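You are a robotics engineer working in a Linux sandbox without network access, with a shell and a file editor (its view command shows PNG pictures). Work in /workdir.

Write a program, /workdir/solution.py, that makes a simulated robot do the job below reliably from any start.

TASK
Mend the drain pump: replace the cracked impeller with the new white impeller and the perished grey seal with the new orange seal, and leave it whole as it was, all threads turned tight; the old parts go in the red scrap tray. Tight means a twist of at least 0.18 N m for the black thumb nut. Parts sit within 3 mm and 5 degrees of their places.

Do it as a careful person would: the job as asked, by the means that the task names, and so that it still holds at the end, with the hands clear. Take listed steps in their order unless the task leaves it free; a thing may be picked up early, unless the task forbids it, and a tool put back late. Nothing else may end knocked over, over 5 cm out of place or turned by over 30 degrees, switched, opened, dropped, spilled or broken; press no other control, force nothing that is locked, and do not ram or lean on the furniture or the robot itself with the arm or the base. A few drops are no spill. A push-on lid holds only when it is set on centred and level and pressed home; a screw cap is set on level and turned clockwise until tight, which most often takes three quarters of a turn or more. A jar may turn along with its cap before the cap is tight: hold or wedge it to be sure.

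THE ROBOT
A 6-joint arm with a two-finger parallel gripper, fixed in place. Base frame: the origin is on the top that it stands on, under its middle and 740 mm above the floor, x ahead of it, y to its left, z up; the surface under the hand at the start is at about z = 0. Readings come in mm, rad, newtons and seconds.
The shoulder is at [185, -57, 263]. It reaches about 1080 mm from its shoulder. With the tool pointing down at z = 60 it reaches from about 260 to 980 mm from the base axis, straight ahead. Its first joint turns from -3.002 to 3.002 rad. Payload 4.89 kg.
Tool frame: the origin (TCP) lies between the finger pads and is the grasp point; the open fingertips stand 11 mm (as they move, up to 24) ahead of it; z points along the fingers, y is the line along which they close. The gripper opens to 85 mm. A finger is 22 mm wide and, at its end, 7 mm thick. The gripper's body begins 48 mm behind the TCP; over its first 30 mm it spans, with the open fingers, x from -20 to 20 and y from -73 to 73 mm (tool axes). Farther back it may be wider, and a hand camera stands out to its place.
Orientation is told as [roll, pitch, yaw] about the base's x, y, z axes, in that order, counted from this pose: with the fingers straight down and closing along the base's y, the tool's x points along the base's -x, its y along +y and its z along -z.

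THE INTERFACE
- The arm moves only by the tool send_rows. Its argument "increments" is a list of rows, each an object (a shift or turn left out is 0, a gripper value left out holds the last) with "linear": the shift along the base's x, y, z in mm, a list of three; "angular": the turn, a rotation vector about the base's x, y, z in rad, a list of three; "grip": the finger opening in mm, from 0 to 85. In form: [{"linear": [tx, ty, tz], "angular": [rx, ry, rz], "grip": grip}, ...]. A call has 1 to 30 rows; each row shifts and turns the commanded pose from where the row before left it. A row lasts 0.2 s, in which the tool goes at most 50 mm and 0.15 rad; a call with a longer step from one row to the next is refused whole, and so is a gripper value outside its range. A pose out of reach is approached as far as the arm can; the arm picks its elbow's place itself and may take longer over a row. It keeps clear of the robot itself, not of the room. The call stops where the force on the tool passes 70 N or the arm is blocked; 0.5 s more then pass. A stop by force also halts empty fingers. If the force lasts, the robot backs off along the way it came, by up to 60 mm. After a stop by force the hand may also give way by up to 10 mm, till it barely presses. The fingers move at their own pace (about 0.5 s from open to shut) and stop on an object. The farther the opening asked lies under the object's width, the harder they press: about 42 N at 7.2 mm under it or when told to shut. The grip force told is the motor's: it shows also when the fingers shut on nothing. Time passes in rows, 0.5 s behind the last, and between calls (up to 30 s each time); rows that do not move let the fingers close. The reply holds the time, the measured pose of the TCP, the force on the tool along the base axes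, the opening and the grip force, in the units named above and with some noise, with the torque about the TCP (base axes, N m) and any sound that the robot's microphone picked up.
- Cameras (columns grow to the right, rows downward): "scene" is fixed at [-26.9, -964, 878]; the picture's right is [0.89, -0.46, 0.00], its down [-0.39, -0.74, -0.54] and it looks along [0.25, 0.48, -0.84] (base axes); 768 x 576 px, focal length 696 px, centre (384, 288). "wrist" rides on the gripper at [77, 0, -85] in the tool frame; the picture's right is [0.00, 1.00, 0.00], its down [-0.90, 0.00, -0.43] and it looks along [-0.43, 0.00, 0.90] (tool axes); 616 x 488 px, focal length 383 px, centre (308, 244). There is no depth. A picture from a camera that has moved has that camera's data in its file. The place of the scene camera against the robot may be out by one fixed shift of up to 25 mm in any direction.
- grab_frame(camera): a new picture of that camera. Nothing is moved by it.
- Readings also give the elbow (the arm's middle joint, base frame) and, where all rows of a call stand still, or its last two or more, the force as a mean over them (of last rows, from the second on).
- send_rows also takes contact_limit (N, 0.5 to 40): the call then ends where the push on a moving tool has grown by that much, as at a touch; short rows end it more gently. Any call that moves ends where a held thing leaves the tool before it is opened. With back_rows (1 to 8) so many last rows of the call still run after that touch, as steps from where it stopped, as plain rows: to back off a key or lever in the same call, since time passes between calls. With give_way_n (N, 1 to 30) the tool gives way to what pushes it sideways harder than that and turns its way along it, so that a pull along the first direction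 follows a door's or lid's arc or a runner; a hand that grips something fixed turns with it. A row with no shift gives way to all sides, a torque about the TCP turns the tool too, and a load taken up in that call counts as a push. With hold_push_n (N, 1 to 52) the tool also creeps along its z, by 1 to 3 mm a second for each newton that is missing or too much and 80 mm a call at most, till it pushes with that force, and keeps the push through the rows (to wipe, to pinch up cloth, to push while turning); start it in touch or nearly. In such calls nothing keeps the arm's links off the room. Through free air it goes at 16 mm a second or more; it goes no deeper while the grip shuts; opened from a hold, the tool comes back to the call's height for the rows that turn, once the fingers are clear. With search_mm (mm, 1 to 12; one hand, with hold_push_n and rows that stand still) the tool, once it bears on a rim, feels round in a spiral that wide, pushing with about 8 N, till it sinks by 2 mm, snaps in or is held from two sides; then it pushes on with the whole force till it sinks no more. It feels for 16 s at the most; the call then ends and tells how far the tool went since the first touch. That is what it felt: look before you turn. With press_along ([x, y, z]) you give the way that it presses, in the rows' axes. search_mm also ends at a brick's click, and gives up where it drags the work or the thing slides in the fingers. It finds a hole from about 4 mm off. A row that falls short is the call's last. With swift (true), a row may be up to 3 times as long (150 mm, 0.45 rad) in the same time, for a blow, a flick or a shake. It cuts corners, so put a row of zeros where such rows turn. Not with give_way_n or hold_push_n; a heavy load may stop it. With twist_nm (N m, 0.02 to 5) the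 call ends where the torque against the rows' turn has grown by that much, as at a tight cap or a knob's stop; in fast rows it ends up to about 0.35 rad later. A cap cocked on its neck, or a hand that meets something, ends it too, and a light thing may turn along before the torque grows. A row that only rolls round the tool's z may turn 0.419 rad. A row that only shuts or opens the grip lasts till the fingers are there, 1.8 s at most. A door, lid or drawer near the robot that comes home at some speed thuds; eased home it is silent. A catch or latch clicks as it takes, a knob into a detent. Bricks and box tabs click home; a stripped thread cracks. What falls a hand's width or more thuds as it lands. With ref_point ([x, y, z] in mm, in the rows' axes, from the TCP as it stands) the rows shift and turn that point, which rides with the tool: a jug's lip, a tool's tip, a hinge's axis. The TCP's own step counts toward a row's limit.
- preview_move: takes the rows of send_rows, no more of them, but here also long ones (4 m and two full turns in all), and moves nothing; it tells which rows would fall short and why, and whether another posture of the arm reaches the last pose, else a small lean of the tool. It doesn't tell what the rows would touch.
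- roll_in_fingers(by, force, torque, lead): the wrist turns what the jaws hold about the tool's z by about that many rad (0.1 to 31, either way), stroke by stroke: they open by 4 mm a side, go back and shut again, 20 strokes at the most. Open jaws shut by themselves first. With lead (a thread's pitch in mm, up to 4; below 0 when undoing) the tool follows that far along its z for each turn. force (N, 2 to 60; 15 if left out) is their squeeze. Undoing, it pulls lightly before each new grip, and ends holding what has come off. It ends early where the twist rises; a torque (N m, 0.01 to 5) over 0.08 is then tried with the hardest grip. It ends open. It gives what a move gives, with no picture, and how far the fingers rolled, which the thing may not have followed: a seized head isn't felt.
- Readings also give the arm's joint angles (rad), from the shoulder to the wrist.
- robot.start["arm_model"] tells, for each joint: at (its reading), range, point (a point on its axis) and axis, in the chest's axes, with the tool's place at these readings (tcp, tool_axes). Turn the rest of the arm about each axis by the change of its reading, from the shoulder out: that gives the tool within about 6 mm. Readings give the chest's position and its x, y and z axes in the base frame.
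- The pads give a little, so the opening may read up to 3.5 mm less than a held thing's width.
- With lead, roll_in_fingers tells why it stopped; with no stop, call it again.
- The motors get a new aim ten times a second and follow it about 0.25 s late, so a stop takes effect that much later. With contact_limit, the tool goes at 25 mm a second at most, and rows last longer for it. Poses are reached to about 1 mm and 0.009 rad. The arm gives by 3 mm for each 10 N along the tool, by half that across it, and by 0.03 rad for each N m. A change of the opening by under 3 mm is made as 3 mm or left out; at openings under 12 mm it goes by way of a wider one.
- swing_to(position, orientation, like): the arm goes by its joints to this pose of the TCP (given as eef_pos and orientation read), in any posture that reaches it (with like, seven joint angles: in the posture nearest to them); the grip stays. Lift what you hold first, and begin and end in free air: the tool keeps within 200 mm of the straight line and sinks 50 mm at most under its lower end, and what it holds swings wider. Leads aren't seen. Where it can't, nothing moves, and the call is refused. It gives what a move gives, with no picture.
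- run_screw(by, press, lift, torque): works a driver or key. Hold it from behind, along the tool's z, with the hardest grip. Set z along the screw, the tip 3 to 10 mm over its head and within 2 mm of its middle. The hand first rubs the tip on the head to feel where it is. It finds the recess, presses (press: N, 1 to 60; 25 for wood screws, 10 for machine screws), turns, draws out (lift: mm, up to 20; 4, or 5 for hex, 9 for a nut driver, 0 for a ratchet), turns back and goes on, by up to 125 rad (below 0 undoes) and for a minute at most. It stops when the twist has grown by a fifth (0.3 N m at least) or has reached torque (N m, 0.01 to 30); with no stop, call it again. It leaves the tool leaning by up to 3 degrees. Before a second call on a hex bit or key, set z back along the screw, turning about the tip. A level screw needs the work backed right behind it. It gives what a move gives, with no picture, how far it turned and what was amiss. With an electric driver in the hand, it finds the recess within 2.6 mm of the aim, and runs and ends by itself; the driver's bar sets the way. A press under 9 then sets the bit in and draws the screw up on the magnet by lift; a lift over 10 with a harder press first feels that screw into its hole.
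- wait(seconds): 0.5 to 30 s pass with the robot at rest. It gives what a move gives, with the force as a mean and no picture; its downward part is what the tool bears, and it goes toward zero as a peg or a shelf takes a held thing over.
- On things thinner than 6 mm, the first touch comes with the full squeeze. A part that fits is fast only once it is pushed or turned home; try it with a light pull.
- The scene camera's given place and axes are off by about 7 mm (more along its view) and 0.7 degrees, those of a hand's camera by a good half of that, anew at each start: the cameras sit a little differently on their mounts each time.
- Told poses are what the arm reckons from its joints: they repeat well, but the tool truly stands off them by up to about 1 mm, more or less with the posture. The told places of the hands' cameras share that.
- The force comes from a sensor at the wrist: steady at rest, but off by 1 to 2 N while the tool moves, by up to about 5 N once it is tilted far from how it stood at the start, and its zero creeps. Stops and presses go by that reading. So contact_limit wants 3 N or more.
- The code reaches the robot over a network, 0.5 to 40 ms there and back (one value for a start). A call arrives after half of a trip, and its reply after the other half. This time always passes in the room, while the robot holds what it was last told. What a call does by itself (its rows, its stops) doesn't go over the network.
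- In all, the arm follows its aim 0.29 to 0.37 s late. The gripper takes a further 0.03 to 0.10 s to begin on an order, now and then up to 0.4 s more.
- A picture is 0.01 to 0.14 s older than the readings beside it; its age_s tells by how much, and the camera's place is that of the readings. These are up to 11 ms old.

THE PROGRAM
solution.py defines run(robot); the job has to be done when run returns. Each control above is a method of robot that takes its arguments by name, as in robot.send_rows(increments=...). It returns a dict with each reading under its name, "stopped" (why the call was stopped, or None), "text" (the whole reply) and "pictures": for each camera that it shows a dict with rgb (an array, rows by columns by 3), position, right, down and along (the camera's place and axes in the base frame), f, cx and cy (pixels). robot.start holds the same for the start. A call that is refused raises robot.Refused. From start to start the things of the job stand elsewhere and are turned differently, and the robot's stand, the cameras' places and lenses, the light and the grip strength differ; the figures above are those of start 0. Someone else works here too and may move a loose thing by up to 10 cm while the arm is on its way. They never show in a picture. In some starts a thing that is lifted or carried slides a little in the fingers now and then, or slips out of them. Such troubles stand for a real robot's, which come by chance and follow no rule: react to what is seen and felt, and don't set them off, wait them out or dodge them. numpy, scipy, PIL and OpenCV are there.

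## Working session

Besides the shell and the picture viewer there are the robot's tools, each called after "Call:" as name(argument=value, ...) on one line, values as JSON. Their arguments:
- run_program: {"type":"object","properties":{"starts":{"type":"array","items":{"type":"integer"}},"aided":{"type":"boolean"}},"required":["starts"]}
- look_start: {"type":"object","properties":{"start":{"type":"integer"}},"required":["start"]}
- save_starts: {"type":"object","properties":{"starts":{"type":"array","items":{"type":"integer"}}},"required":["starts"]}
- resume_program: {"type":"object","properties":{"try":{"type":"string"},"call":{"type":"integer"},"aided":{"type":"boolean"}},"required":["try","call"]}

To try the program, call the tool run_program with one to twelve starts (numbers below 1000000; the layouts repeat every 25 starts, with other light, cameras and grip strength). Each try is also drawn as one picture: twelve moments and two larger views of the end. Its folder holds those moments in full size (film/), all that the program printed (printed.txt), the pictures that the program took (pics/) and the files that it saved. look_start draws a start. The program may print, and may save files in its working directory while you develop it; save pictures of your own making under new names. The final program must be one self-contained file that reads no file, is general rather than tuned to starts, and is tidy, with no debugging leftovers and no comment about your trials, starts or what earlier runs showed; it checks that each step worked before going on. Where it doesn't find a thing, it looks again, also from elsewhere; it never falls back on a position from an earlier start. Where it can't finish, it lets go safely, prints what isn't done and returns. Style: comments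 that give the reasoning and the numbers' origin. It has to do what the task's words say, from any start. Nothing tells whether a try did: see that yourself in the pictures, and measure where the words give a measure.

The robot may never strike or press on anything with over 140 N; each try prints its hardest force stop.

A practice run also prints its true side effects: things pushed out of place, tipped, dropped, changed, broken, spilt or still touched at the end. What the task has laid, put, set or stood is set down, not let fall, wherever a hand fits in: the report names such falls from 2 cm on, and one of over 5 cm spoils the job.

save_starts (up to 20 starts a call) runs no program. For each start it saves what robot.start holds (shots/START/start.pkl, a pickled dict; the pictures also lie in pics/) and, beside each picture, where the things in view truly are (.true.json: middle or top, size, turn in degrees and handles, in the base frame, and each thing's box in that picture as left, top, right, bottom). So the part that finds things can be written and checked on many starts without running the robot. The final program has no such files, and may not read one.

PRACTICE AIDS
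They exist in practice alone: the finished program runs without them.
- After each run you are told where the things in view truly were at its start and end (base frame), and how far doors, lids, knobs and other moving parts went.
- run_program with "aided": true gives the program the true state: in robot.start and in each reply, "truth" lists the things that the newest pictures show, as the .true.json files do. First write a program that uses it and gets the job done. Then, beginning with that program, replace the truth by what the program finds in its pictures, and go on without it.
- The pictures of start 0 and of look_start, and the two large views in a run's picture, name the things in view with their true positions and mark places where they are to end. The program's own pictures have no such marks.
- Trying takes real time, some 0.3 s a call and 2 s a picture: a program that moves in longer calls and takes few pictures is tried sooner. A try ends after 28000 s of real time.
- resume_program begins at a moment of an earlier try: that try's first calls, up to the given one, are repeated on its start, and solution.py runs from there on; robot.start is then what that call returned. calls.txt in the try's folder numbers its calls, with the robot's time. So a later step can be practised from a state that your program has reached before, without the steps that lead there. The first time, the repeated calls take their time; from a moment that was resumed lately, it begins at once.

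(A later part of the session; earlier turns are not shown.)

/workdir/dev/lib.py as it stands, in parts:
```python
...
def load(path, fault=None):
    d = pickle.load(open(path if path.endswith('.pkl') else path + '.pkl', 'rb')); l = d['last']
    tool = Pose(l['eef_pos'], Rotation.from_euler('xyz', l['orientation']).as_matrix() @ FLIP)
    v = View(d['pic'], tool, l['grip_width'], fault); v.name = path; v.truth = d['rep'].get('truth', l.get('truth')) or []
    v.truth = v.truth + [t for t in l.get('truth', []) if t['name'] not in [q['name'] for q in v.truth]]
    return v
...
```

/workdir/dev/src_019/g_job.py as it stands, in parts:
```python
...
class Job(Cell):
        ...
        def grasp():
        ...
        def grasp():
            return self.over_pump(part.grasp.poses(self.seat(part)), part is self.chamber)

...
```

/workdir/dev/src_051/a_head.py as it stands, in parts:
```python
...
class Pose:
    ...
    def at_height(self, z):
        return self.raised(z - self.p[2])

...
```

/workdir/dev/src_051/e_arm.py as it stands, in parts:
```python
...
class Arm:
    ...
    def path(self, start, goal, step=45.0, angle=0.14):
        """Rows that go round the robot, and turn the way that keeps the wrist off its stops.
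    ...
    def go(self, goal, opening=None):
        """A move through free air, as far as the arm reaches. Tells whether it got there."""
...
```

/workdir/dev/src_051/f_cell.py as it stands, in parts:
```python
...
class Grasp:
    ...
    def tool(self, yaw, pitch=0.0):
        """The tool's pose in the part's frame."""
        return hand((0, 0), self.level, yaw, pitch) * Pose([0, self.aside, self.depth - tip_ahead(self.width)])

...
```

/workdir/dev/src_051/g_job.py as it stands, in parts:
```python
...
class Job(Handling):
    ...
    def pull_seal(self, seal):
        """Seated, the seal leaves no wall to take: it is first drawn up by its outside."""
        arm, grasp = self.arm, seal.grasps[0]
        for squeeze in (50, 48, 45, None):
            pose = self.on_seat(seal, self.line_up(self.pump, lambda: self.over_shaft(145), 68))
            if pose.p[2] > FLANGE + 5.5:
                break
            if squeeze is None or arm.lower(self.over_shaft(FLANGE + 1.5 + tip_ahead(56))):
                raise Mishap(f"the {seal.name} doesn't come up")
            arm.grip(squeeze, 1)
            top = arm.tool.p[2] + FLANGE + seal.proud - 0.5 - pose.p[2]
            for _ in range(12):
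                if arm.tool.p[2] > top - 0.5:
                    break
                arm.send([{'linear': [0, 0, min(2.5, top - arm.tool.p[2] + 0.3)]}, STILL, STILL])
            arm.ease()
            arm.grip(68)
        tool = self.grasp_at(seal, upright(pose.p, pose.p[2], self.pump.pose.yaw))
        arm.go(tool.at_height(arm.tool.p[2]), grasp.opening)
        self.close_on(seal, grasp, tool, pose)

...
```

```bash
cd /workdir && for f in runs/04[0-6]_start*/log.txt runs/052_start*/log.txt; do awk -v f=$f '/> pull_seal/{p=1} p&&/> close_on perished/{c=1; n=0; hdr=$0; next} c&&/ \. [0-9]+r /{last=$0} c&&/< lower/{sub(/.*Grasp /,"",hdr); sub(/.* \. [0-9]+r /,"",last); print substr(f,6,13), substr(hdr,1,40), substr(last,1,95); c=0; p=0}' $f; done | sed 's/, /,/g' | cut -c1-160 | head -70
```

```text
041_start0/lo <269.7 -465.5 114.0 y-1.330 l0.000>v <24 [269.8,-465.5,114.2] [-0.002,-0.005,-1.332] F[0.2,0.4,0.7] Tz0.00 g15.9/0 j-0.08  {'conta
041_start11/l <286.8 -457.6 114.3 y-1.024 l0.000>v <26 [287.3,-457.8,113.6] [0.002,-0.003,-1.028] F[0.0,0.6,0.4] Tz0.01 g16.4/0 j-0.35  {'contac
041_start13/l <301.4 -432.2 113.6 y-1.975 l0.000>v <27 [301.4,-432.3,113.2] [0.002,0.004,-1.977] F[-0.4,0.2,0.2] Tz0.04 g15.7/0 j0.64  {'contact
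041_start15/l <190.8 -506.6 114.1 y-1.460 l0.000>v <16 [191.0,-506.7,115.1] [-0.004,0.003,-1.461] F[-0.8,-0.1,0.0] Tz0.00 g15.5/0 j-0.11  {'cont
041_start17/l <368.5 -437.6 114.3 y-2.005 l0.000>v <34 [368.4,-438.0,113.5] [-0.003,0.002,-2.0] F[1.1,0.3,1.2] Tz-0.06 g16.4/0 j0.79  {'contact_
041_start19/l <344.4 -524.9 113.9 y-1.111 l0.000>v <32 [344.1,-524.8,114.5] [-0.003,0.005,-1.11] F[-0.2,0.0,0.5] Tz0.00 g16.1/0 j-0.19  {'contac
041_start2/lo <313.6 -537.1 113.6 y-1.048 l0.000>v <29 [313.2,-536.9,114.1] [-0.003,0.003,-1.044] F[0.2,0.3,1.0] Tz0.00 g15.6/0 j-0.31  {'contac
041_start2/lo <313.8 -536.8 112.8 y-1.048 l0.000>v <29 [313.9,-537.3,112.7] [0.005,0.002,-1.049] F[0.2,0.5,0.0] Tz0.00 g16.3/0 j-0.31  {'contact
041_start21/l <350.7 -413.6 113.8 y-1.639 l0.000>v <32 [350.7,-413.5,113.3] [0.002,0.004,-1.639] F[-0.1,-0.5,0.7] Tz0.02 g15.6/0 j0.41  {'contac
041_start4/lo <200.6 468.2 113.8 y1.922 l0.000>v <223. [200.4,468.4,113.4] [0.003,0.002,1.925] F[-0.1,-0.1,1.4] Tz0.02 g16.3/0 j-0.92  {'contact
041_start6/lo <321.8 -447.8 113.7 y-2.317 l0.000>v <30 [321.9,-448.1,113.1] [-0.003,-0.005,-2.32] F[0.5,0.0,0.0] Tz0.00 g15.5/0 j1.02  {'contact
041_start7/lo <314.7 -432.9 113.6 y-1.308 l0.000>v <29 [314.2,-431.9,113.5] [0.0,0.0,-1.312] F[0.1,0.1,0.1] Tz0.01 g15.5/0 j0.00  {'contact_limi
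041_start7/lo <314.4 -432.7 112.4 y-1.309 l0.000>v <29 [314.4,-432.6,112.7] [0.002,0.002,-1.312] F[2.2,-0.1,1.1] Tz0.04 g15.9/0 j0.00  {'contact
041_start9/lo <352.1 -573.6 113.0 y-1.698 l0.000>v <32 [352.7,-573.9,113.2] [-0.002,0.0,-1.696] F[-0.3,-1.1,0.3] Tz0.02 g15.5/0 j0.39  {'contact
052_start101/ <288.2 -433.0 112.5 y-1.252 l0.000>v <26 [288.7,-433.1,114.0] [0.002,0.002,-1.251] F[1.5,0.4,0.3] Tz0.02 g15.2/0 j-0.11 in row 3: 
052_start101/ <288.1 -432.8 112.5 y-1.252 l0.000>v <26 [289.0,-432.5,113.9] [-0.002,0.002,-1.251] F[0.9,0.0,1.2] Tz0.02 g15.6/0 j-0.11 in row 2:
052_start101/ <288.3 -432.8 112.5 y-1.252 l0.000>v <26 [288.9,-433.0,113.4] [-0.004,-0.004,-1.25] F[1.4,0.2,2.3] Tz0.02 g15.2/0 j-0.11  {'contac
052_start104/ <202.9 469.5 113.5 y1.925 l0.000>v <225. [202.1,469.2,114.2] [0.0,0.003,1.922] F[-1.6,0.8,0.5] Tz0.02 g16.0/0 j-0.92 in row 3: the
052_start104/ <202.9 469.4 113.8 y1.925 l0.000>v <225. [202.2,469.3,114.8] [0.0,0.0,1.928] F[-3.1,-0.4,2.8] Tz0.00 g15.6/0 j-0.93  {'contact_lim
```

```bash
cd /workdir && W=200 dev/brief.sh runs/052_start104/log.txt 210 240 | grep -v -E "follow|= fit" | cut -c1-170 | head -60; sed -n 105,128p src/b_fit.py
```

```text
210  . 1r [225.3,478.1,105.1] [0.0,-0.005,1.92] F[-0.17,0.47,-0.48] Tz0.00 g68.0/0 j-0.95   
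210  > line_up pump 68
211   . 4r [224.8,477.7,145.2] [0.0,-0.005,1.929] F[-0.6,0.4,0.3] Tz0.00 g68.0/0 j-0.96   
212  > on_seat perished seal View
212  < on_seat <225.6 478.0 83.3 y1.925 l0.008>
213  . 2r [202.9,469.3,145.2] [-0.002,0.003,1.921] F[-0.5,0.2,0.2] Tz0.00 g16.0/0 j-0.92   
213  > close_on perished seal Grasp <202.9 469.5 113.5 y1.925 l0.000>v <225.6 478.0 83.3 y1.925 l0.008>
214    . 6r [203.0,469.3,122.1] [0.0,0.004,1.931] F[-0.4,0.4,0.6] Tz0.02 g16.0/0 j-0.93   
215    . 2r [203.0,469.2,116.8] [0.002,-0.005,1.921] F[-1.5,0.3,0.8] Tz0.03 g15.6/0 j-0.93   
216    . 3r [202.1,469.2,114.2] [0.0,0.003,1.922] F[-1.6,0.8,0.5] Tz0.02 g16.0/0 j-0.92 in row 3: TOUCH
216   < lower True
216  ! close_on Mishap('the fingers met something beside the perished seal')
216 ! pull_seal Mishap('the fingers met something beside the perished seal')
216! discard Mishap('the fingers met something beside the perished seal')
216> recover Mishap
216 > withdraw 
217  . 1r [202.4,469.3,115.0] [0.002,0.003,1.922] F[-3.23,-0.96,1.95] Tz0.00 g22.0/0 j-0.92   
218  . 3r [202.2,469.1,199.6] [0.0,0.003,1.922] F[-0.7,0.6,0.4] Tz0.01 g22.0/0 j-0.92   
218 > survey 
219  . 5r [202.7,469.2,336.7] [0.0,0.003,1.922] F[-0.7,0.2,-0.3] Tz0.00 g22.0/0 j-0.92   
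220  . 15r [193.1,472.4,410.8] [0.003,0.447,-2.959] F[0.1,0.7,-0.6] Tz-0.02 g85.1/0 j-2.16   
222  . 17r [217.2,510.7,410.9] [0.0,0.449,1.77] F[1.3,-1.3,-0.1] Tz-0.12 g85.1/0 j-0.58   
224  . 18r [257.7,484.2,410.4] [-0.002,0.443,0.168] F[-0.6,0.1,0.2] Tz0.03 g85.1/0 j0.59   
226  . 17r [231.1,445.6,412.3] [0.007,0.447,-1.373] F[-1.4,1.7,0.4] Tz0.00 g85.1/0 j2.14   
227> discard perished seal
227 > pull_seal perished seal
227  > line_up pump 68
228   . 28r [225.1,478.1,266.9] [-0.002,-0.002,1.92] F[-1.0,0.2,0.5] Tz0.01 g68.4/0 j-0.95   
229   . 3r [225.4,478.6,199.9] [0.0,0.0,1.927] F[-0.4,0.3,0.8] Tz0.01 g68.4/0 j-0.96   
230   . 6r [224.6,478.3,144.2] [0.002,0.0,1.918] F[-0.9,0.4,0.7] Tz0.01 g68.4/0 j-0.95   
231  > on_seat perished seal View
231  < on_seat <225.7 477.9 83.5 y1.925 l0.008>
232  . 2r [203.0,469.1,144.4] [-0.007,-0.002,1.928] F[-0.4,-0.1,1.0] Tz0.01 g16.0/0 j-0.93   
232  > close_on perished seal Grasp <202.9 469.4 113.8 y1.925 l0.000>v <225.7 477.9 83.5 y1.925 l0.008>
233    . 6r [203.0,469.5,121.8] [0.002,0.0,1.928] F[-0.7,0.8,0.4] Tz0.01 g16.0/0 j-0.93   
234    . 2r [202.8,469.3,117.0] [0.002,0.0,1.92] F[-0.8,0.1,0.6] Tz0.02 g16.0/0 j-0.92   
235    . 3r [202.2,469.3,114.8] [0.0,0.0,1.928] F[-3.1,-0.4,2.8] Tz0.00 g15.6/0 j-0.93   
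236   . 2r [202.6,469.5,114.3] [0.003,0.0,1.928] F[-2.96,-0.33,2.33] Tz0.01 g6.8/44 j-0.93   
237   . 2r [202.6,469.5,114.3] [0.003,0.0,1.928] F[-3.13,-0.38,2.22] Tz0.01 g6.8/44 j-0.93   
237   > lift perished seal Grasp <225.7 477.9 83.5 y1.925 l0.008>
239     . 11r [202.6,469.5,138.8] [0.0,0.0,1.929] F[-0.5,0.5,-0.1] Tz0.00 g6.8/43 j-0.93   
239         TRUTH perished grey seal [([225.0,478.0,114.0],110.0,0)]
239    < feel False
239 > lay_in_tray 28
240   . preview ok
240  < best (<262.4 693.7 44.0 y2.097 l0.010>v)
240  > line_up scrap tray


def tip_ahead(opening):
    """How far the fingertips stand ahead of the TCP: they swing on links 57.5 mm long."""
    return math.sqrt(57.5 ** 2 - (37 - (85.4 - opening) / 2) ** 2) - 33


def fingers(opening):
    """The gripper in the tool's frame, 2 mm too large so that its edges aren't matched."""
    shape, tip = Shape(), tip_ahead(opening)
    for side in (-1, 1):
        pad = side * (opening / 2 - 2)
        shape.solid(rectangle(-13, 13, pad, pad + side * 12), tip - 40, tip + 2)
        shape.solid(rectangle(-15, 15, pad, pad + side * 21), tip - 50, tip - 16)
        shape.solid(rectangle(-21, 21, pad, side * 75), tip - 80, tip - 36)
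    return shape.solid(rectangle(-22, 22, -75, 75), -110, -46)


class View:
    """One picture, with the camera's place corrected by what calibration has found."""

    def __init__(self, picture, tool=None, opening=85.0, fault=None, gains=1.0):
        self.rgb = picture['rgb'].astype(np.float32)
        axes = np.array([picture['right'], picture['down'], picture['along']]).T
```

```bash
cd /workdir && python3 - <<'E'
import re
s=open('src/g_job.py').read()
old="""        arm.go(tool.at_height(arm.tool.p[2]), grasp.opening)
"""
new="""        arm.go(tool.at_height(arm.tool.p[2]), grasp.opening - 3)  # wider, the inner finger's back grazes the shaft
"""
assert old in s
open('src/g_job.py','w').write(s.replace(old,new))
E
awk 'length>120' src/*.py; ls runs/047_start101 ; ls runs/047_start101/pics | wc -l; grep -v -E "^[0-9]+ [0-9.]+ s (send_rows|grab_frame|preview_move)$" runs/047_start101/calls.txt | cut -c1-200 | head -40; wc -l runs/047_start101/calls.txt; cat dev/h5.py
```

```text
calls.txt
film
film.png
pics
printed.txt
solution.py
136
657 runs/047_start101/calls.txt


# ---- harness: goes on from the moment at which the chamber has slipped out on its way back ----
def _setup(self):
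    for p in self.nuts + [self.chamber]: self.record(p, 'loose')
    for p in self.scrap: self.record(p, 'tray')
    for p in (self.new_seal, self.new_impeller): self.record(p, 'pump')
    spot = self.spot
    self.spot = lambda t, v: t in (self.new_seal, self.new_impeller) or spot(t, v)
    self.calibrate(); del self.spot
    self.nuts[0].pose, self.nuts[1].pose = upright((131, -433), 0), upright((396, -525), 9)
    self.old_impeller.pose, self.old_seal.pose = upright((270, -731), 13), upright((270, -665), 13)
    self.chamber.pose = upright((88, -555), 100)
Job.setup = _setup
Job.steps = lambda self: [('setup', self.setup, ()), ('locate', self.locate, (self.chamber,)), ('fit', self.put_on, (self.chamber,))]
_ainit = Arm.__init__
def _anew(self, robot):
    robot.start = dict(robot.start, pictures=robot._r.grab_frame(camera='wrist')['pictures'])
    _ainit(self, robot)
Arm.__init__ = _anew
_paint = Chart.paint
Chart.paint = lambda self, views, colour, z: np.maximum(_paint(self, views, colour, z), (colour is is_green) * (self.away((94, -764)) < 58)).astype(np.float32)
```

```bash
cd /workdir && python3 - <<'E'
import json,glob,os
calls=[l.split() for l in open('runs/047_start101/calls.txt')]
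g=[c for c in calls if c[-1]=='grab_frame']
fs=sorted(glob.glob('runs/047_start101/pics/*.json'))
print(len(g),len(fs), os.listdir('runs/047_start101/pics')[:5])
for f in fs:
    j=json.load(open(f))
    print(os.path.basename(f), [round(x) for x in j['position']], [round(x,2) for x in j['along']])
print([c[0] for c in g])
E
```

```text
66 68 ['024_wrist.json', '001_scene.png', '421_wrist.json', '415_wrist.png', '379_wrist.png']
000_scene.json [-110, -1007, 671] [0.44, 0.67, -0.6]
000_wrist.json [352, -245, 509] [0.43, 0.0, -0.9]
001_scene.json [-110, -1007, 671] [0.44, 0.67, -0.6]
003_wrist.json [301, -408, 580] [-0.0, 0.01, -1.0]
006_wrist.json [266, -434, 580] [-0.0, -0.01, -1.0]
008_wrist.json [266, -434, 580] [0.0, -0.0, -1.0]
011_wrist.json [267, -434, 580] [-0.0, -0.0, -1.0]
013_wrist.json [267, -436, 580] [-0.0, 0.0, -1.0]
017_wrist.json [327, -485, 339] [-0.35, 0.25, -0.9]
019_wrist.json [311, -380, 299] [-0.26, -0.35, -0.9]
022_wrist.json [202, -397, 299] [0.35, -0.25, -0.9]
024_wrist.json [220, -502, 339] [0.26, 0.34, -0.9]
029_wrist.json [318, -560, 266] [-0.2, 0.38, -0.9]
084_wrist.json [274, -568, 243] [0.05, 0.43, -0.9]
093_wrist.json [76, -520, 142] [0.35, 0.24, -0.91]
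102_wrist.json [76, -520, 150] [0.35, 0.24, -0.91]
108_wrist.json [282, -459, 266] [-0.18, 0.39, -0.9]
156_wrist.json [238, -464, 244] [0.06, 0.42, -0.9]
164_wrist.json [368, -495, 152] [0.19, 0.36, -0.91]
172_wrist.json [368, -494, 160] [0.2, 0.35, -0.91]
177_wrist.json [338, -416, 277] [-0.41, -0.14, -0.9]
183_wrist.json [338, -415, 236] [-0.41, -0.14, -0.9]
191_wrist.json [182, -601, 187] [-0.43, 0.0, -0.9]
200_wrist.json [182, -601, 196] [-0.43, 0.0, -0.9]
204_wrist.json [241, -369, 251] [0.14, -0.41, -0.9]
211_wrist.json [242, -369, 212] [0.14, -0.41, -0.9]
217_wrist.json [298, -657, 256] [0.0, -0.43, -0.9]
227_wrist.json [300, -655, 171] [0.0, -0.43, -0.9]
231_wrist.json [241, -369, 230] [0.14, -0.4, -0.9]
244_wrist.json [242, -369, 229] [0.14, -0.41, -0.9]
252_wrist.json [264, -361, 198] [0.13, -0.41, -0.9]
258_wrist.json [280, -587, 248] [0.2, -0.38, -0.9]
268_wrist.json [277, -589, 162] [0.21, -0.37, -0.9]
273_wrist.json [341, -270, 158] [0.37, -0.22, -0.9]
280_wrist.json [341, -271, 124] [0.37, -0.21, -0.9]
285_wrist.json [265, -361, 213] [0.14, -0.41, -0.9]
297_wrist.json [241, -368, 228] [0.14, -0.41, -0.9]
320_wrist.json [213, -171, 168] [0.4, -0.14, -0.9]
326_wrist.json [214, -170, 132] [0.4, -0.14, -0.9]
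332_wrist.json [243, -368, 241] [0.13, -0.41, -0.9]
342_wrist.json [242, -369, 251] [0.13, -0.41, -0.9]
345_wrist.json [242, -369, 256] [0.13, -0.41, -0.9]
360_wrist.json [30, -602, 196] [0.43, 0.0, -0.9]
366_wrist.json [30, -600, 161] [0.43, -0.01, -0.9]
373_wrist.json [45, -647, 339] [0.35, 0.26, -0.9]
375_wrist.json [59, -541, 300] [0.26, -0.34, -0.91]
377_wrist.json [168, -556, 299] [-0.35, -0.25, -0.9]
379_wrist.json [152, -662, 339] [-0.26, 0.35, -0.9]
387_wrist.json [-18, -550, 190] [0.49, -0.14, -0.86]
393_wrist.json [-13, -546, 156] [0.49, -0.14, -0.86]
401_wrist.json [402, -207, 218] [-0.22, -0.38, -0.9]
409_wrist.json [412, -191, 218] [-0.21, -0.34, -0.92]
415_wrist.json [346, -167, 206] [0.21, -0.38, -0.9]
421_wrist.json [346, -166, 170] [0.22, -0.38, -0.9]
427_wrist.json [339, -416, 290] [-0.42, -0.14, -0.9]
444_wrist.json [338, -416, 276] [-0.41, -0.14, -0.9]
450_wrist.json [203, -516, 150] [-0.37, 0.21, -0.9]
456_wrist.json [203, -514, 115] [-0.37, 0.21, -0.9]
461_wrist.json [259, -420, 261] [0.13, -0.41, -0.9]
473_wrist.json [274, -568, 266] [0.05, 0.43, -0.9]
518_wrist.json [364, -365, 158] [0.21, -0.37, -0.9]
524_wrist.json [364, -364, 122] [0.21, -0.37, -0.9]
529_wrist.json [226, -317, 259] [0.13, -0.41, -0.9]
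541_wrist.json [238, -466, 266] [0.07, 0.42, -0.9]
586_wrist.json [274, -568, 266] [0.05, 0.42, -0.9]
651_wrist.json [238, -466, 266] [0.06, 0.43, -0.9]
696_wrist.json [273, -569, 266] [0.05, 0.43, -0.9]
710_wrist.json [192, -465, 276] [0.41, 0.13, -0.9]
['1', '3', '5', '7', '9', '11', '14', '16', '18', '20', '24', '66', '73', '81', '86', '127', '134', '142', '146', '152', '159', '167', '171', '177', '183', '192', '196', '208', '215', '221', '230', '235', '241', '246', '257', '279', '285', '290', '300', '303', '317', '323', '329', '331', '333', '335', '342', '348', '355', '363', '369', '375', '380', '397', '402', '408', '413', '424', '467', '473', '478', '489', '532', '596', '640', '654']
```

```bash
cd /workdir && sed -n 320,366p runs/047_start101/calls.txt | tr '\n' ';' ; python3 - <<'E'
from PIL import Image
ns=[360,366,373,387,393,401,409,415,421]
W,H=462,366
m=Image.new('RGB',(W*3,H*3))
for i,n in enumerate(ns):
    m.paste(Image.open(f'/workdir/runs/047_start101/pics/{n}_wrist.png').resize((W,H)),(i%3*W,i//3*H))
m.save('/workdir/pics/m101.png')
E
```

```text
320 511.2 s send_rows;321 513.1 s send_rows;322 514.1 s send_rows;323 514.2 s grab_frame;324 517.8 s send_rows;325 519.3 s send_rows;326 520.5 s send_rows;327 521.6 s send_rows;328 523.5 s send_rows;329 523.5 s grab_frame;330 526.8 s send_rows;331 526.8 s grab_frame;332 530.1 s send_rows;333 530.1 s grab_frame;334 533.4 s send_rows;335 533.4 s grab_frame;336 543.1 s preview_move;337 543.1 s preview_move;338 543.2 s preview_move;339 543.2 s preview_move;340 549.5 s send_rows;341 554.8 s send_rows;342 554.8 s grab_frame;343 556.9 s send_rows;344 558.0 s send_rows;345 559.0 s send_rows;346 560.9 s send_rows;347 562.0 s send_rows;348 562.0 s grab_frame;349 565.5 s send_rows;350 565.6 s preview_move;351 565.7 s preview_move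;352 567.7 s send_rows;353 573.8 s send_rows;354 584.8 s send_rows;355 584.9 s grab_frame;356 587.3 s send_rows;357 588.5 s send_rows;358 589.5 s send_rows;359 590.9 s send_rows;360 592.0 s send_rows;361 593.0 s send_rows;362 595.1 s send_rows;363 595.1 s grab_frame;364 595.9 s preview_move;365 597.7 s send_rows;366 603.0 s send_rows;
```

View /workdir/pics/m101.png

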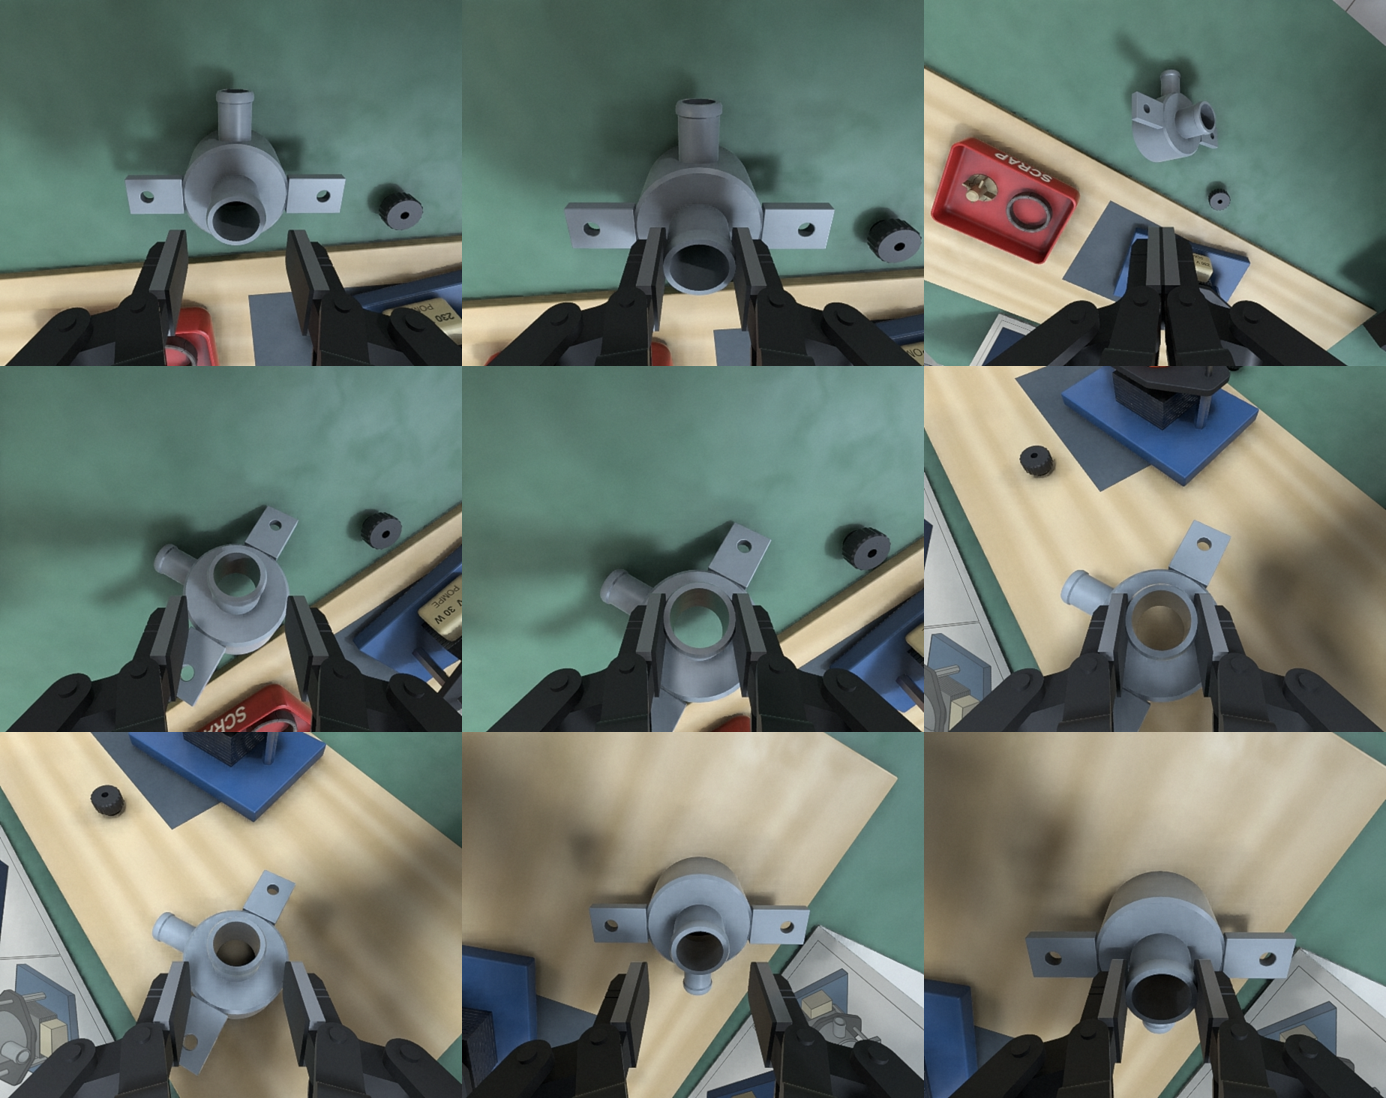

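```bash
cd /workdir && cat > solution.py <<'E'
def run(robot):
    print(robot.start['text'][:700])
E
```

```text
(no output)
```

Call:
resume_program(try="047_start101", call=324)

```text
start 101: the program ran to its end; ended at 518 s after 0 calls; force stops 1, the hardest at 70 N; side effects: wp chamber is still touched; picture: runs/053_start101/film.png
truly, at the start (base frame, mm): pump motor middle [267.0, -441.0, 70.0], turned -72.0 degrees; new orange seal middle [396.0, -329.0, 15.0], turned 28.0 degrees; grey pump chamber middle [254.0, -445.0, 110.0], turned -72.0 degrees; new white impeller middle [286.0, -195.0, 21.0], turned 70.0 degrees; black thumb nut middle [250.0, -390.0, 126.0], turned -72.0 degrees; black thumb nut middle [284.0, -492.0, 126.0], turned -72.0 degrees; tray top [298.0, -694.0, 13.0], turned -85.0 degrees; drain pump leaflet middle [593.0, -406.0, 133.0], turned -85.0 degrees
truly, at the end (base frame, mm): pump motor middle [267.0, -441.0, 70.0], turned -72.0 degrees; new orange seal middle [267.0, -442.0, 81.0], turned -13.0 degrees; grey pump chamber middle [94.0, -601.0, 60.0], turned -91.0 degrees; new white impeller middle [267.0, -441.0, 100.0], turned 18.0 degrees; black thumb nut middle [403.0, -430.0, 18.0], turned 37.0 degrees; black thumb nut middle [137.0, -477.0, 9.0], turned 7.0 degrees; cracked impeller middle [301.0, -732.0, 25.0], turned -90.0 degrees; perished grey seal middle [295.0, -667.0, 19.0], turned -60.0 degrees; tray top [298.0, -694.0, 13.0], turned -85.0 degrees; red scrap tray middle [298.0, -694.0, 23.0], turned -85.0 degrees; pump repair board middle [329.0, -481.0, 5.0], turned -85.0 degrees
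clock: 517.8
eef_pos: [106.1, -600.9, 101.8]
orientation: [-0.005, 0.0, -0.012]
contact_force: [-0.7, 0.1, -0.8]
torque: [-0.03, -0.11, 0.02]
grip_width: 30.8
grip_force: 35.6
joint angles: [-1.719, 0.536, 0.0, 1.848, 2.389, 1.571, -1.705]
elbow: [34.9, -216.1, 627.9]
joints allow a turn about the tool's z of: [4.712, -1.222]
chest position: [0.2, -0.0, 263.1]
chest axes: [[1.0, 0.0, 0.0], [0.0, 1.0, 0.0], [0.0, 0.0, 1.0]]
stops so far: 1, the hardest at 70 N
```

```bash
cd /workdir; awk '{printf "%s:%.1f%s ", $1, $2-t, substr($4,1,1); t=$2} $1>=324{exit}' runs/047_start101/calls.txt; cat > solution.py <<'E'
def run(robot):
    s = robot.start
    print({k: s[k] for k in s if k in ('eef_pos', 'contact_force', 'grip_width', 'stopped', 'heard') or 'stop' in k})
E
```

```text
1:0.0g 2:3.4s 3:0.0g 4:2.7s 5:0.1g 6:4.0s 7:0.1g 8:4.3s 9:0.0g 10:4.0s 11:0.1g 12:2.3s 13:1.1s 14:0.0g 15:3.3s 16:0.0g 17:3.3s 18:0.0g 19:3.3s 20:0.0g 21:8.8s 22:2.5s 23:1.4s 24:0.1g 25:2.1s 26:1.1s 27:1.0s 28:1.1s 29:3.4s 30:1.1s 31:3.4s 32:0.9s 33:1.8s 34:3.5s 35:1.5s 36:3.4s 37:0.9s 38:1.2s 39:3.5s 40:1.0s 41:3.5s 42:0.8s 43:0.9s 44:0.8s 45:1.3s 46:3.5s 47:1.1s 48:3.4s 49:0.9s 50:1.2s 51:3.5s 52:1.0s 53:3.5s 54:1.2s 55:3.5s 56:1.2s 57:1.1s 58:1.0s 59:3.5s 60:0.8s 61:0.9s 62:1.2s 63:3.5s 64:1.6s 65:1.1s 66:0.0g 67:2.7s 68:0.1p 69:0.1p 70:1.1s 71:2.2s 72:6.4s 73:0.0g 74:1.6s 75:1.0s 76:1.1s 77:1.4s 78:1.1s 79:1.0s 80:2.1s 81:0.0g 82:1.7s 83:6.6s 84:2.1s 85:1.4s 86:0.0g 87:2.2s 88:1.0s 89:1.1s 90:1.0s 91:3.5s 92:1.0s 93:3.5s 94:1.2s 95:3.5s 96:1.0s 97:3.5s 98:0.9s 99:0.8s 100:1.2s 101:3.5s 102:1.0s 103:3.5s 104:0.9s 105:0.8s 106:0.9s 107:1.2s 108:3.5s 109:1.4s 110:3.5s 111:0.8s 112:0.9s 113:0.8s 114:1.3s 115:3.4s 116:1.1s 117:3.4s 118:0.9s 119:1.2s 120:3.5s 121:1.0s 122:3.5s 123:1.3s 124:3.4s 125:1.7s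 126:0.8s 127:0.0g 128:2.8s 129:0.1p 130:0.0p 131:1.1s 132:1.7s 133:6.2s 134:0.0g 135:1.6s 136:1.0s 137:1.3s 138:1.4s 139:1.1s 140:1.0s 141:2.1s 142:0.0g 143:1.5s 144:6.6s 145:1.2s 146:0.0g 147:2.7s 148:1.1s 149:1.0s 150:1.9s 151:1.0s 152:0.1g 153:3.5s 154:0.1p 155:0.0p 156:1.3s 157:2.0s 158:5.8s 159:0.0g 160:2.4s 161:1.0s 162:1.3s 163:1.5s 164:1.0s 165:1.1s 166:2.0s 167:0.1g 168:1.3s 169:3.6s 170:2.0s 171:0.1g 172:2.4s 173:1.0s 174:1.1s 175:1.2s 176:1.1s 177:0.0g 178:2.9s 179:0.1p 180:1.2s 181:2.3s 182:1.7s 183:0.1g 184:3.7s 185:2.6s 186:0.9s 187:1.2s 188:1.5s 189:1.1s 190:1.0s 191:2.1s 192:0.0g 193:1.5s 194:2.2s 195:2.9s 196:0.0g 197:3.0s 198:1.0s 199:1.1s 200:1.2s 201:1.3s 202:1.2s 203:1.3s 204:1.2s 205:1.1s 206:1.1s 207:2.2s 208:0.0g 209:1.3s 210:1.8s 211:1.0s 212:1.1s 213:1.3s 214:1.0s 215:0.0g 216:2.8s 217:0.1p 218:1.3s 219:2.0s 220:2.4s 221:0.0g 222:3.6s 223:2.7s 224:1.0s 225:1.3s 226:1.2s 227:1.1s 228:1.0s 229:2.1s 230:0.0g 231:0.3p 232:1.5s 233:2.8s 234:5.8s 235:0.0g 236:2.1s 237:1.1s 238:1.2s 239:1.2s 240:1.1s 241:0.0g 242:3.1s 243:1.6s 244:2.1s 245:3.6s 246:0.0g 247:1.2s 248:1.1s 249:1.0s 250:1.6s 251:1.0s 252:1.1s 253:2.0s 254:1.3s 255:1.0s 256:3.0s 257:0.0g 258:1.8s 259:1.0s 260:1.3s 261:1.7s 262:1.2s 263:1.3s 264:1.3s 265:1.3s 266:1.2s 267:1.3s 268:1.2s 269:1.3s 270:1.9s 271:1.2s 272:1.2s 273:0.9s 274:1.1s 275:0.3p 276:1.2s 277:2.3s 278:5.3s 279:0.1g 280:2.2s 281:1.1s 282:1.2s 283:1.7s 284:1.1s 285:0.0g 286:2.9s 287:1.5s 288:2.2s 289:2.4s 290:0.1g 291:1.1s 292:1.0s 293:1.3s 294:3.7s 295:1.1s 296:1.0s 297:2.1s 298:1.5s 299:0.8s 300:0.0g 301:1.3s 302:0.8s 303:0.1g 304:1.8s 305:1.1s 306:1.0s 307:2.7s 308:1.2s 309:1.3s 310:1.2s 311:1.3s 312:1.0s 313:0.7p 314:1.1s 315:2.6s 316:4.2s 317:0.0g 318:2.1s 319:1.1s 320:1.2s 321:1.9s 322:1.0s 323:0.1g 324:3.6s 
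```

```bash
cd /workdir && for s in 101 104; do awk '/> press_home/{p=1} p&&/> (put_on|fetch)/{p=0} p' runs/052_start$s/log.txt | grep -E " \. [0-9]+r|> press" | sed -E -e 's/^ *([0-9]+) +([0-9.]+) w *[0-9]+ +/\1 \2 /' -e 's/, /,/g' -e 's/\] \[[-0-9.,]+\] F/] F/' | cut -c1-190; done
```

```text
288 493.5 > press_home new seal 42
289 494.8 . 3r [289.8,-432.8,200.4] F[-0.4,-0.1,0.1] Tz-0.01 g14.0/0 j-0.12   
290 495.8 . 2r [265.3,-441.1,200.6] F[0.3,0.0,0.5] Tz0.01 g42.1/0 j-0.16   
291 498.8 . 6r [266.5,-441.4,144.1] F[-0.2,0.1,1.1] Tz0.02 g42.1/0 j-0.16  {'contact_limit': 10} 
293 500.6 . 5r [265.4,-440.6,128.1] F[-0.8,0.1,0.7] Tz0.01 g42.1/0 j-0.16  {'contact_limit': 4} 
294 501.7 . 2r [266.4,-441.2,122.9] F[0.2,-0.2,1.0] Tz0.02 g42.1/0 j-0.16  {'contact_limit': 4} 
295 502.9 . 3r [266.4,-441.2,118.4] F[-0.2,-0.3,0.5] Tz0.01 g42.1/0 j-0.16  {'contact_limit': 4} 
296 504.5 . 8r [266.6,-441.1,115.7] F[-0.5,0.0,1.3] Tz0.00 g42.1/0 j-0.16 in row 5: the force on the tool changed by as much a {'contact_limit': 6} 
296 504.5 > press 47
297 505.8 . 3r [266.6,-441.1,115.6] F[-0.8,1.18,6.01] Tz-0.01 g42.1/0 j-0.16   
298 507.0 . 3r [266.4,-441.0,113.8] F[-1.16,2.23,9.87] Tz0.01 g42.1/1 j-0.16   
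299 508.3 . 3r [266.2,-440.9,113.0] F[0.3,1.72,12.03] Tz0.02 g42.5/2 j-0.16   
300 509.5 . 3r [266.7,-440.7,111.2] F[-1.39,2.17,14.8] Tz0.00 g42.5/2 j-0.16   
301 510.8 . 3r [266.0,-441.1,109.2] F[-0.25,1.47,14.11] Tz0.01 g42.5/2 j-0.16   
302 512.0 . 3r [266.0,-440.8,108.3] F[0.03,0.68,19.12] Tz0.00 g42.9/3 j-0.16   
303 513.3 . 3r [265.6,-441.0,108.1] F[-0.93,2.55,26.11] Tz-0.27 g43.7/6 j-0.16   
304 514.5 . 3r [265.3,-441.3,108.2] F[-1.47,3.96,31.4] Tz-0.27 g44.1/7 j-0.16   
305 515.8 . 3r [265.6,-441.2,108.0] F[-1.85,3.49,36.09] Tz-0.27 g44.5/8 j-0.16   
306 517.0 . 3r [266.2,-440.9,107.9] F[-1.66,5.81,43.87] Tz-0.01 g45.2/11 j-0.16   
307 518.3 . 3r [266.1,-440.9,107.8] F[-0.84,4.6,46.18] Tz-0.01 g45.2/12 j-0.16   
308 519.5 . 3r [265.5,-440.9,107.9] F[-0.46,3.74,49.44] Tz-0.02 g44.5/13 j-0.16   
309 520.4 . 2r [265.9,-437.5,129.4] F[-0.1,0.1,0.4] Tz0.00 g42.1/0 j-0.16 in row 2: the held thing left the tool; the commande  
310 521.5 . 2r [265.6,-440.7,149.8] F[-0.2,0.1,0.1] Tz-0.01 g42.1/0 j-0.16   
335 558.6 > press_home new impeller 0
336 560.2 . 1r [266.2,-441.2,167.5] F[-0.47,0.42,0.44] Tz0.01 g0.0/30 j-0.17   
337 561.1 . 1r [265.6,-440.3,171.1] F[0.1,-0.4,0.1] Tz0.00 g0.0/30 j-0.16  {'contact_limit': 10} 
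339 562.9 . 5r [266.1,-441.3,155.3] F[0.1,0.3,0.8] Tz0.01 g0.0/30 j-0.15  {'contact_limit': 4} 
340 563.9 . 2r [266.2,-441.0,150.1] F[-0.3,0.3,0.8] Tz0.02 g0.0/30 j-0.16  {'contact_limit': 4} 
341 565.2 . 3r [266.4,-440.9,147.0] F[-0.3,0.4,0.7] Tz0.01 g0.0/30 j-0.17  {'contact_limit': 4} 
342 567.5 . 9r [266.5,-440.8,137.3] F[-0.6,-0.3,1.4] Tz0.01 g0.0/30 j-0.17 in row 9: the force on the tool changed by as much a {'contact_limit': 6} 
342 567.5 > press 47
343 568.7 . 3r [266.6,-441.2,137.1] F[-0.85,0.8,7.87] Tz0.01 g0.0/27 j-0.17   
344 570.0 . 3r [266.6,-441.3,137.0] F[-1.24,3.01,13.83] Tz0.02 g0.0/27 j-0.17   
345 571.2 . 3r [266.3,-441.3,136.8] F[0.39,3.05,18.3] Tz0.01 g0.0/27 j-0.17   
346 572.5 . 3r [266.3,-441.0,135.7] F[-0.86,6.5,23.62] Tz-0.01 g0.0/27 j-0.17   {'heard': 'snap'}
347 573.5 . 2r [266.3,-440.1,168.3] F[-0.5,-0.5,0.1] Tz0.00 g0.0/30 j-0.15   
278 446.2 > press_home new seal 42
279 447.4 . 3r [201.8,470.1,200.6] F[-0.5,0.5,0.4] Tz0.00 g14.1/0 j-0.93   
280 448.5 . 2r [225.2,478.1,199.6] F[-0.2,0.6,0.3] Tz0.01 g42.0/0 j-0.96   
281 451.3 . 6r [224.5,477.9,144.4] F[-0.8,0.8,0.6] Tz0.00 g42.0/0 j-0.95  {'contact_limit': 10} 
283 453.0 . 5r [224.7,478.3,127.4] F[-0.7,1.0,0.1] Tz0.03 g42.0/0 j-0.95  {'contact_limit': 4} 
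284 454.0 . 2r [225.0,478.3,123.2] F[-0.3,0.4,0.7] Tz0.02 g42.0/0 j-0.95  {'contact_limit': 4} 
285 455.2 . 3r [224.7,478.1,118.9] F[-0.4,0.3,1.1] Tz0.02 g42.0/0 j-0.96  {'contact_limit': 4} 
286 456.5 . 9r [224.6,477.9,118.2] F[-1.3,0.6,0.2] Tz0.01 g42.0/0 j-0.96 in row 4: the force on the tool changed by as much a {'contact_limit': 6} 
286 456.5 > press 47
287 457.7 . 3r [224.5,477.9,116.5] F[-0.6,0.96,0.63] Tz0.02 g42.0/0 j-0.96   
288 458.9 . 3r [224.6,477.9,115.7] F[-1.42,-0.51,6.84] Tz0.02 g42.0/1 j-0.96   
289 460.1 . 3r [225.0,477.9,114.1] F[-1.55,-1.13,9.44] Tz0.01 g42.4/1 j-0.96   
290 461.4 . 3r [224.7,478.0,112.1] F[-1.96,-1.8,11.6] Tz0.02 g42.4/3 j-0.96   
291 462.6 . 3r [224.7,478.0,110.7] F[-0.19,-0.73,11.53] Tz0.03 g42.4/2 j-0.96   
292 463.8 . 3r [224.8,477.9,109.4] F[-0.59,-1.64,15.59] Tz0.03 g42.4/2 j-0.96   
293 465.0 . 3r [224.9,477.9,109.3] F[-0.74,-2.67,20.73] Tz0.04 g42.8/4 j-0.96   
294 466.2 . 3r [225.2,478.1,109.1] F[-1.13,-4.19,28.17] Tz0.04 g43.1/6 j-0.96   
295 467.4 . 3r [225.1,478.0,109.0] F[-2.2,-1.88,32.76] Tz0.04 g43.5/7 j-0.96   
296 468.6 . 3r [225.2,478.0,108.9] F[-2.46,-2.79,37.78] Tz0.05 g44.1/10 j-0.96   
297 469.8 . 3r [225.3,478.2,108.6] F[-2.89,-4.1,45.19] Tz0.05 g44.8/11 j-0.96   
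298 471.6 . 3r [225.0,478.0,108.5] F[-2.45,-4.24,47.83] Tz0.02 g44.8/12 j-0.96   
299 472.4 . 2r [222.9,475.6,130.5] F[-0.5,0.4,-0.4] Tz0.00 g42.0/0 j-0.96 in row 2: the held thing left the tool; the commande  
300 473.4 . 2r [225.4,478.5,149.2] F[-0.7,-0.4,0.0] Tz0.00 g42.0/0 j-0.96   
325 508.8 > press_home new impeller 0
326 510.0 . 1r [225.0,478.6,166.8] F[-0.89,0.77,-0.07] Tz0.01 g0.0/36 j-0.95   
327 510.8 . 1r [224.9,478.5,172.3] F[-0.5,0.6,-0.4] Tz0.00 g0.0/36 j-0.96  {'contact_limit': 10} 
329 512.5 . 5r [224.5,478.5,154.6] F[-0.7,0.5,0.3] Tz0.01 g0.0/36 j-0.95  {'contact_limit': 4} 
330 513.5 . 2r [224.5,478.6,150.1] F[-0.7,0.7,0.2] Tz0.02 g0.0/35 j-0.94  {'contact_limit': 4} 
331 514.7 . 3r [225.5,479.2,146.9] F[-1.0,0.7,0.8] Tz0.01 g0.0/35 j-0.95  {'contact_limit': 4} 
332 517.3 . 9r [225.8,478.6,137.9] F[-1.0,0.7,0.8] Tz0.02 g0.0/35 j-0.95 in row 9: the force on the tool changed by as much a {'contact_limit': 6} 
332 517.3 > press 47
333 518.5 . 3r [225.6,478.7,137.8] F[-1.3,-0.29,6.67] Tz0.02 g0.0/34 j-0.95   
334 519.7 . 3r [225.5,478.9,137.7] F[-0.61,-0.79,11.99] Tz0.02 g0.0/34 j-0.95   
335 520.9 . 3r [225.5,478.9,137.6] F[-1.03,-2.4,17.16] Tz0.03 g0.0/34 j-0.95   
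336 522.1 . 3r [225.6,479.0,137.4] F[-1.96,-4.03,24.49] Tz0.02 g0.0/34 j-0.95   
337 523.3 . 3r [225.4,478.6,136.8] F[-3.24,-4.53,28.19] Tz0.01 g0.0/34 j-0.95   {'heard': 'snap'}
338 524.3 . 2r [223.7,477.6,165.8] F[-1.1,1.0,0.5] Tz-0.01 g0.0/35 j-0.96   
```

Call:
resume_program(try="047_start101", call=270)

```text
start 101: the program ran to its end; ended at 440 s after 0 calls; force stops 0; side effects: wp seal is still touched; picture: runs/054_start101/film.png
truly, at the start (base frame, mm): pump motor middle [267.0, -441.0, 70.0], turned -72.0 degrees; new orange seal middle [396.0, -329.0, 15.0], turned 28.0 degrees; grey pump chamber middle [254.0, -445.0, 110.0], turned -72.0 degrees; new white impeller middle [286.0, -195.0, 21.0], turned 70.0 degrees; black thumb nut middle [250.0, -390.0, 126.0], turned -72.0 degrees; black thumb nut middle [284.0, -492.0, 126.0], turned -72.0 degrees; tray top [298.0, -694.0, 13.0], turned -85.0 degrees; drain pump leaflet middle [593.0, -406.0, 133.0], turned -85.0 degrees
truly, at the end (base frame, mm): pump motor middle [267.0, -441.0, 70.0], turned -72.0 degrees; new orange seal middle [267.0, -442.0, 81.0], turned -13.0 degrees; grey pump chamber middle [93.0, -602.0, 35.0], turned -91.0 degrees; new white impeller middle [286.0, -195.0, 21.0], turned 70.0 degrees; black thumb nut middle [403.0, -430.0, 18.0], turned 37.0 degrees; black thumb nut middle [137.0, -477.0, 9.0], turned 7.0 degrees; cracked impeller middle [301.0, -732.0, 25.0], turned -90.0 degrees; perished grey seal middle [295.0, -667.0, 19.0], turned -60.0 degrees; tray top [298.0, -694.0, 13.0], turned -85.0 degrees; pump repair board middle [329.0, -481.0, 5.0], turned -85.0 degrees; red scrap tray middle [298.0, -694.0, 23.0], turned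 -85.0 degrees; drain pump leaflet middle [593.0, -406.0, 133.0], turned -85.0 degrees
{'stopped': None, 'eef_pos': [265.2, -440.8, 107.9], 'contact_force': [-2.4, 4.0, 39.0], 'grip_width': 44.5}
```

Call:
resume_program(try="047_start101", call=311)

```text
start 101: the program ran to its end; ended at 497 s after 0 calls; force stops 1, the hardest at 70 N; side effects: wp impeller is still touched; picture: runs/055_start101/film.png
truly, at the start (base frame, mm): pump motor middle [267.0, -441.0, 70.0], turned -72.0 degrees; new orange seal middle [396.0, -329.0, 15.0], turned 28.0 degrees; grey pump chamber middle [254.0, -445.0, 110.0], turned -72.0 degrees; new white impeller middle [286.0, -195.0, 21.0], turned 70.0 degrees; black thumb nut middle [250.0, -390.0, 126.0], turned -72.0 degrees; black thumb nut middle [284.0, -492.0, 126.0], turned -72.0 degrees; tray top [298.0, -694.0, 13.0], turned -85.0 degrees; drain pump leaflet middle [593.0, -406.0, 133.0], turned -85.0 degrees
truly, at the end (base frame, mm): pump motor middle [267.0, -441.0, 70.0], turned -72.0 degrees; new orange seal middle [267.0, -442.0, 81.0], turned -13.0 degrees; grey pump chamber middle [93.0, -602.0, 35.0], turned -91.0 degrees; new white impeller middle [267.0, -441.0, 100.0], turned 18.0 degrees; black thumb nut middle [403.0, -430.0, 18.0], turned 37.0 degrees; black thumb nut middle [137.0, -477.0, 9.0], turned 7.0 degrees; cracked impeller middle [301.0, -732.0, 25.0], turned -90.0 degrees; perished grey seal middle [295.0, -667.0, 19.0], turned -60.0 degrees; tray top [298.0, -694.0, 13.0], turned -85.0 degrees; pump repair board middle [329.0, -481.0, 5.0], turned -85.0 degrees; red scrap tray middle [298.0, -694.0, 23.0], turned -85.0 degrees; drain pump leaflet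 middle [593.0, -406.0, 133.0], turned -85.0 degrees
{'stopped': None, 'eef_pos': [266.2, -440.8, 135.9], 'contact_force': [-1.2, 4.8, 24.0], 'grip_width': 0.0, 'heard': 'snap', 'stops so far': '1, the hardest at 70 N'}
```

```bash
cd /workdir && cat > solution.py <<'E'
import numpy as np
def run(robot):
    s = robot.start
    def show(s): print({k: s[k] for k in s if k in ('clock', 'eef_pos', 'contact_force', 'mean force', 'grip_width', 'heard') or 'stop' in k})
    show(s)
    K = np.array([6.5, 6.5, 3.0])
    for _ in range(5):
        f = np.array(s.get('mean force', s['contact_force']))
        if f[2] > 47: break
        shift = np.clip(0.7 * f / K, -1, 1)
        shift[2] = -np.clip((49 - f[2]) / 3, 0.7, 2.5)
        s = robot.send_rows(increments=[{'linear': shift.tolist()}, {}, {}]); show(s)
    for _ in range(2):
        s = robot.send_rows(increments=[{'linear': (np.array([265.8, -440.8, 149.6]) - s['eef_pos']).tolist()}, {}]); show(s)
E
```

```text
(no output)
```

Call:
resume_program(try="047_start101", call=270)

```text
start 101: the program ran to its end; ended at 444 s after 4 calls; force stops 0; side effects: none; picture: runs/056_start101/film.png
truly, at the start (base frame, mm): pump motor middle [267.0, -441.0, 70.0], turned -72.0 degrees; new orange seal middle [396.0, -329.0, 15.0], turned 28.0 degrees; grey pump chamber middle [254.0, -445.0, 110.0], turned -72.0 degrees; new white impeller middle [286.0, -195.0, 21.0], turned 70.0 degrees; black thumb nut middle [250.0, -390.0, 126.0], turned -72.0 degrees; black thumb nut middle [284.0, -492.0, 126.0], turned -72.0 degrees; tray top [298.0, -694.0, 13.0], turned -85.0 degrees; drain pump leaflet middle [593.0, -406.0, 133.0], turned -85.0 degrees
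truly, at the end (base frame, mm): pump motor middle [267.0, -441.0, 70.0], turned -72.0 degrees; new orange seal middle [267.0, -442.0, 81.0], turned -13.0 degrees; grey pump chamber middle [93.0, -602.0, 35.0], turned -91.0 degrees; new white impeller middle [286.0, -196.0, 21.0], turned 70.0 degrees; black thumb nut middle [403.0, -430.0, 18.0], turned 37.0 degrees; black thumb nut middle [137.0, -477.0, 9.0], turned 7.0 degrees; cracked impeller middle [301.0, -732.0, 25.0], turned -90.0 degrees; perished grey seal middle [295.0, -667.0, 19.0], turned -60.0 degrees; tray top [298.0, -694.0, 13.0], turned -85.0 degrees; pump repair board middle [329.0, -481.0, 5.0], turned -85.0 degrees; red scrap tray middle [298.0, -694.0, 23.0], turned -85.0 degrees; drain pump leaflet middle [593.0, -406.0, 133.0], turned -85.0 degrees
{'stopped': None, 'clock': 439.8, 'eef_pos': [265.2, -440.8, 107.9], 'contact_force': [-2.4, 4.0, 39.0], 'mean force': [-2.4, 4.14, 38.61], 'grip_width': 44.5}
{'stopped': None, 'clock': 441.0, 'eef_pos': [264.7, -440.9, 107.8], 'contact_force': [-2.0, 3.5, 44.0], 'mean force': [-1.81, 3.68, 43.69], 'grip_width': 44.9}
{'stopped': None, 'clock': 442.2, 'eef_pos': [264.4, -441.0, 107.7], 'contact_force': [-1.9, 5.3, 49.0], 'mean force': [-1.65, 5.06, 48.91], 'grip_width': 45.6}
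{'stopped': 'stopped in row 2: the held thing left the tool; the commanded pose is now the measured one', 'clock': 443.1, 'eef_pos': [265.6, -437.8, 130.5], 'contact_force': [-0.4, -0.4, 0.3], 'grip_width': 41.7, 'stopped in row 2': 'the held thing left the tool; the commanded pose is now the measured one'}
{'stopped': None, 'clock': 444.2, 'eef_pos': [266.3, -440.4, 149.4], 'contact_force': [-0.1, 0.0, -0.2], 'grip_width': 41.7}
```

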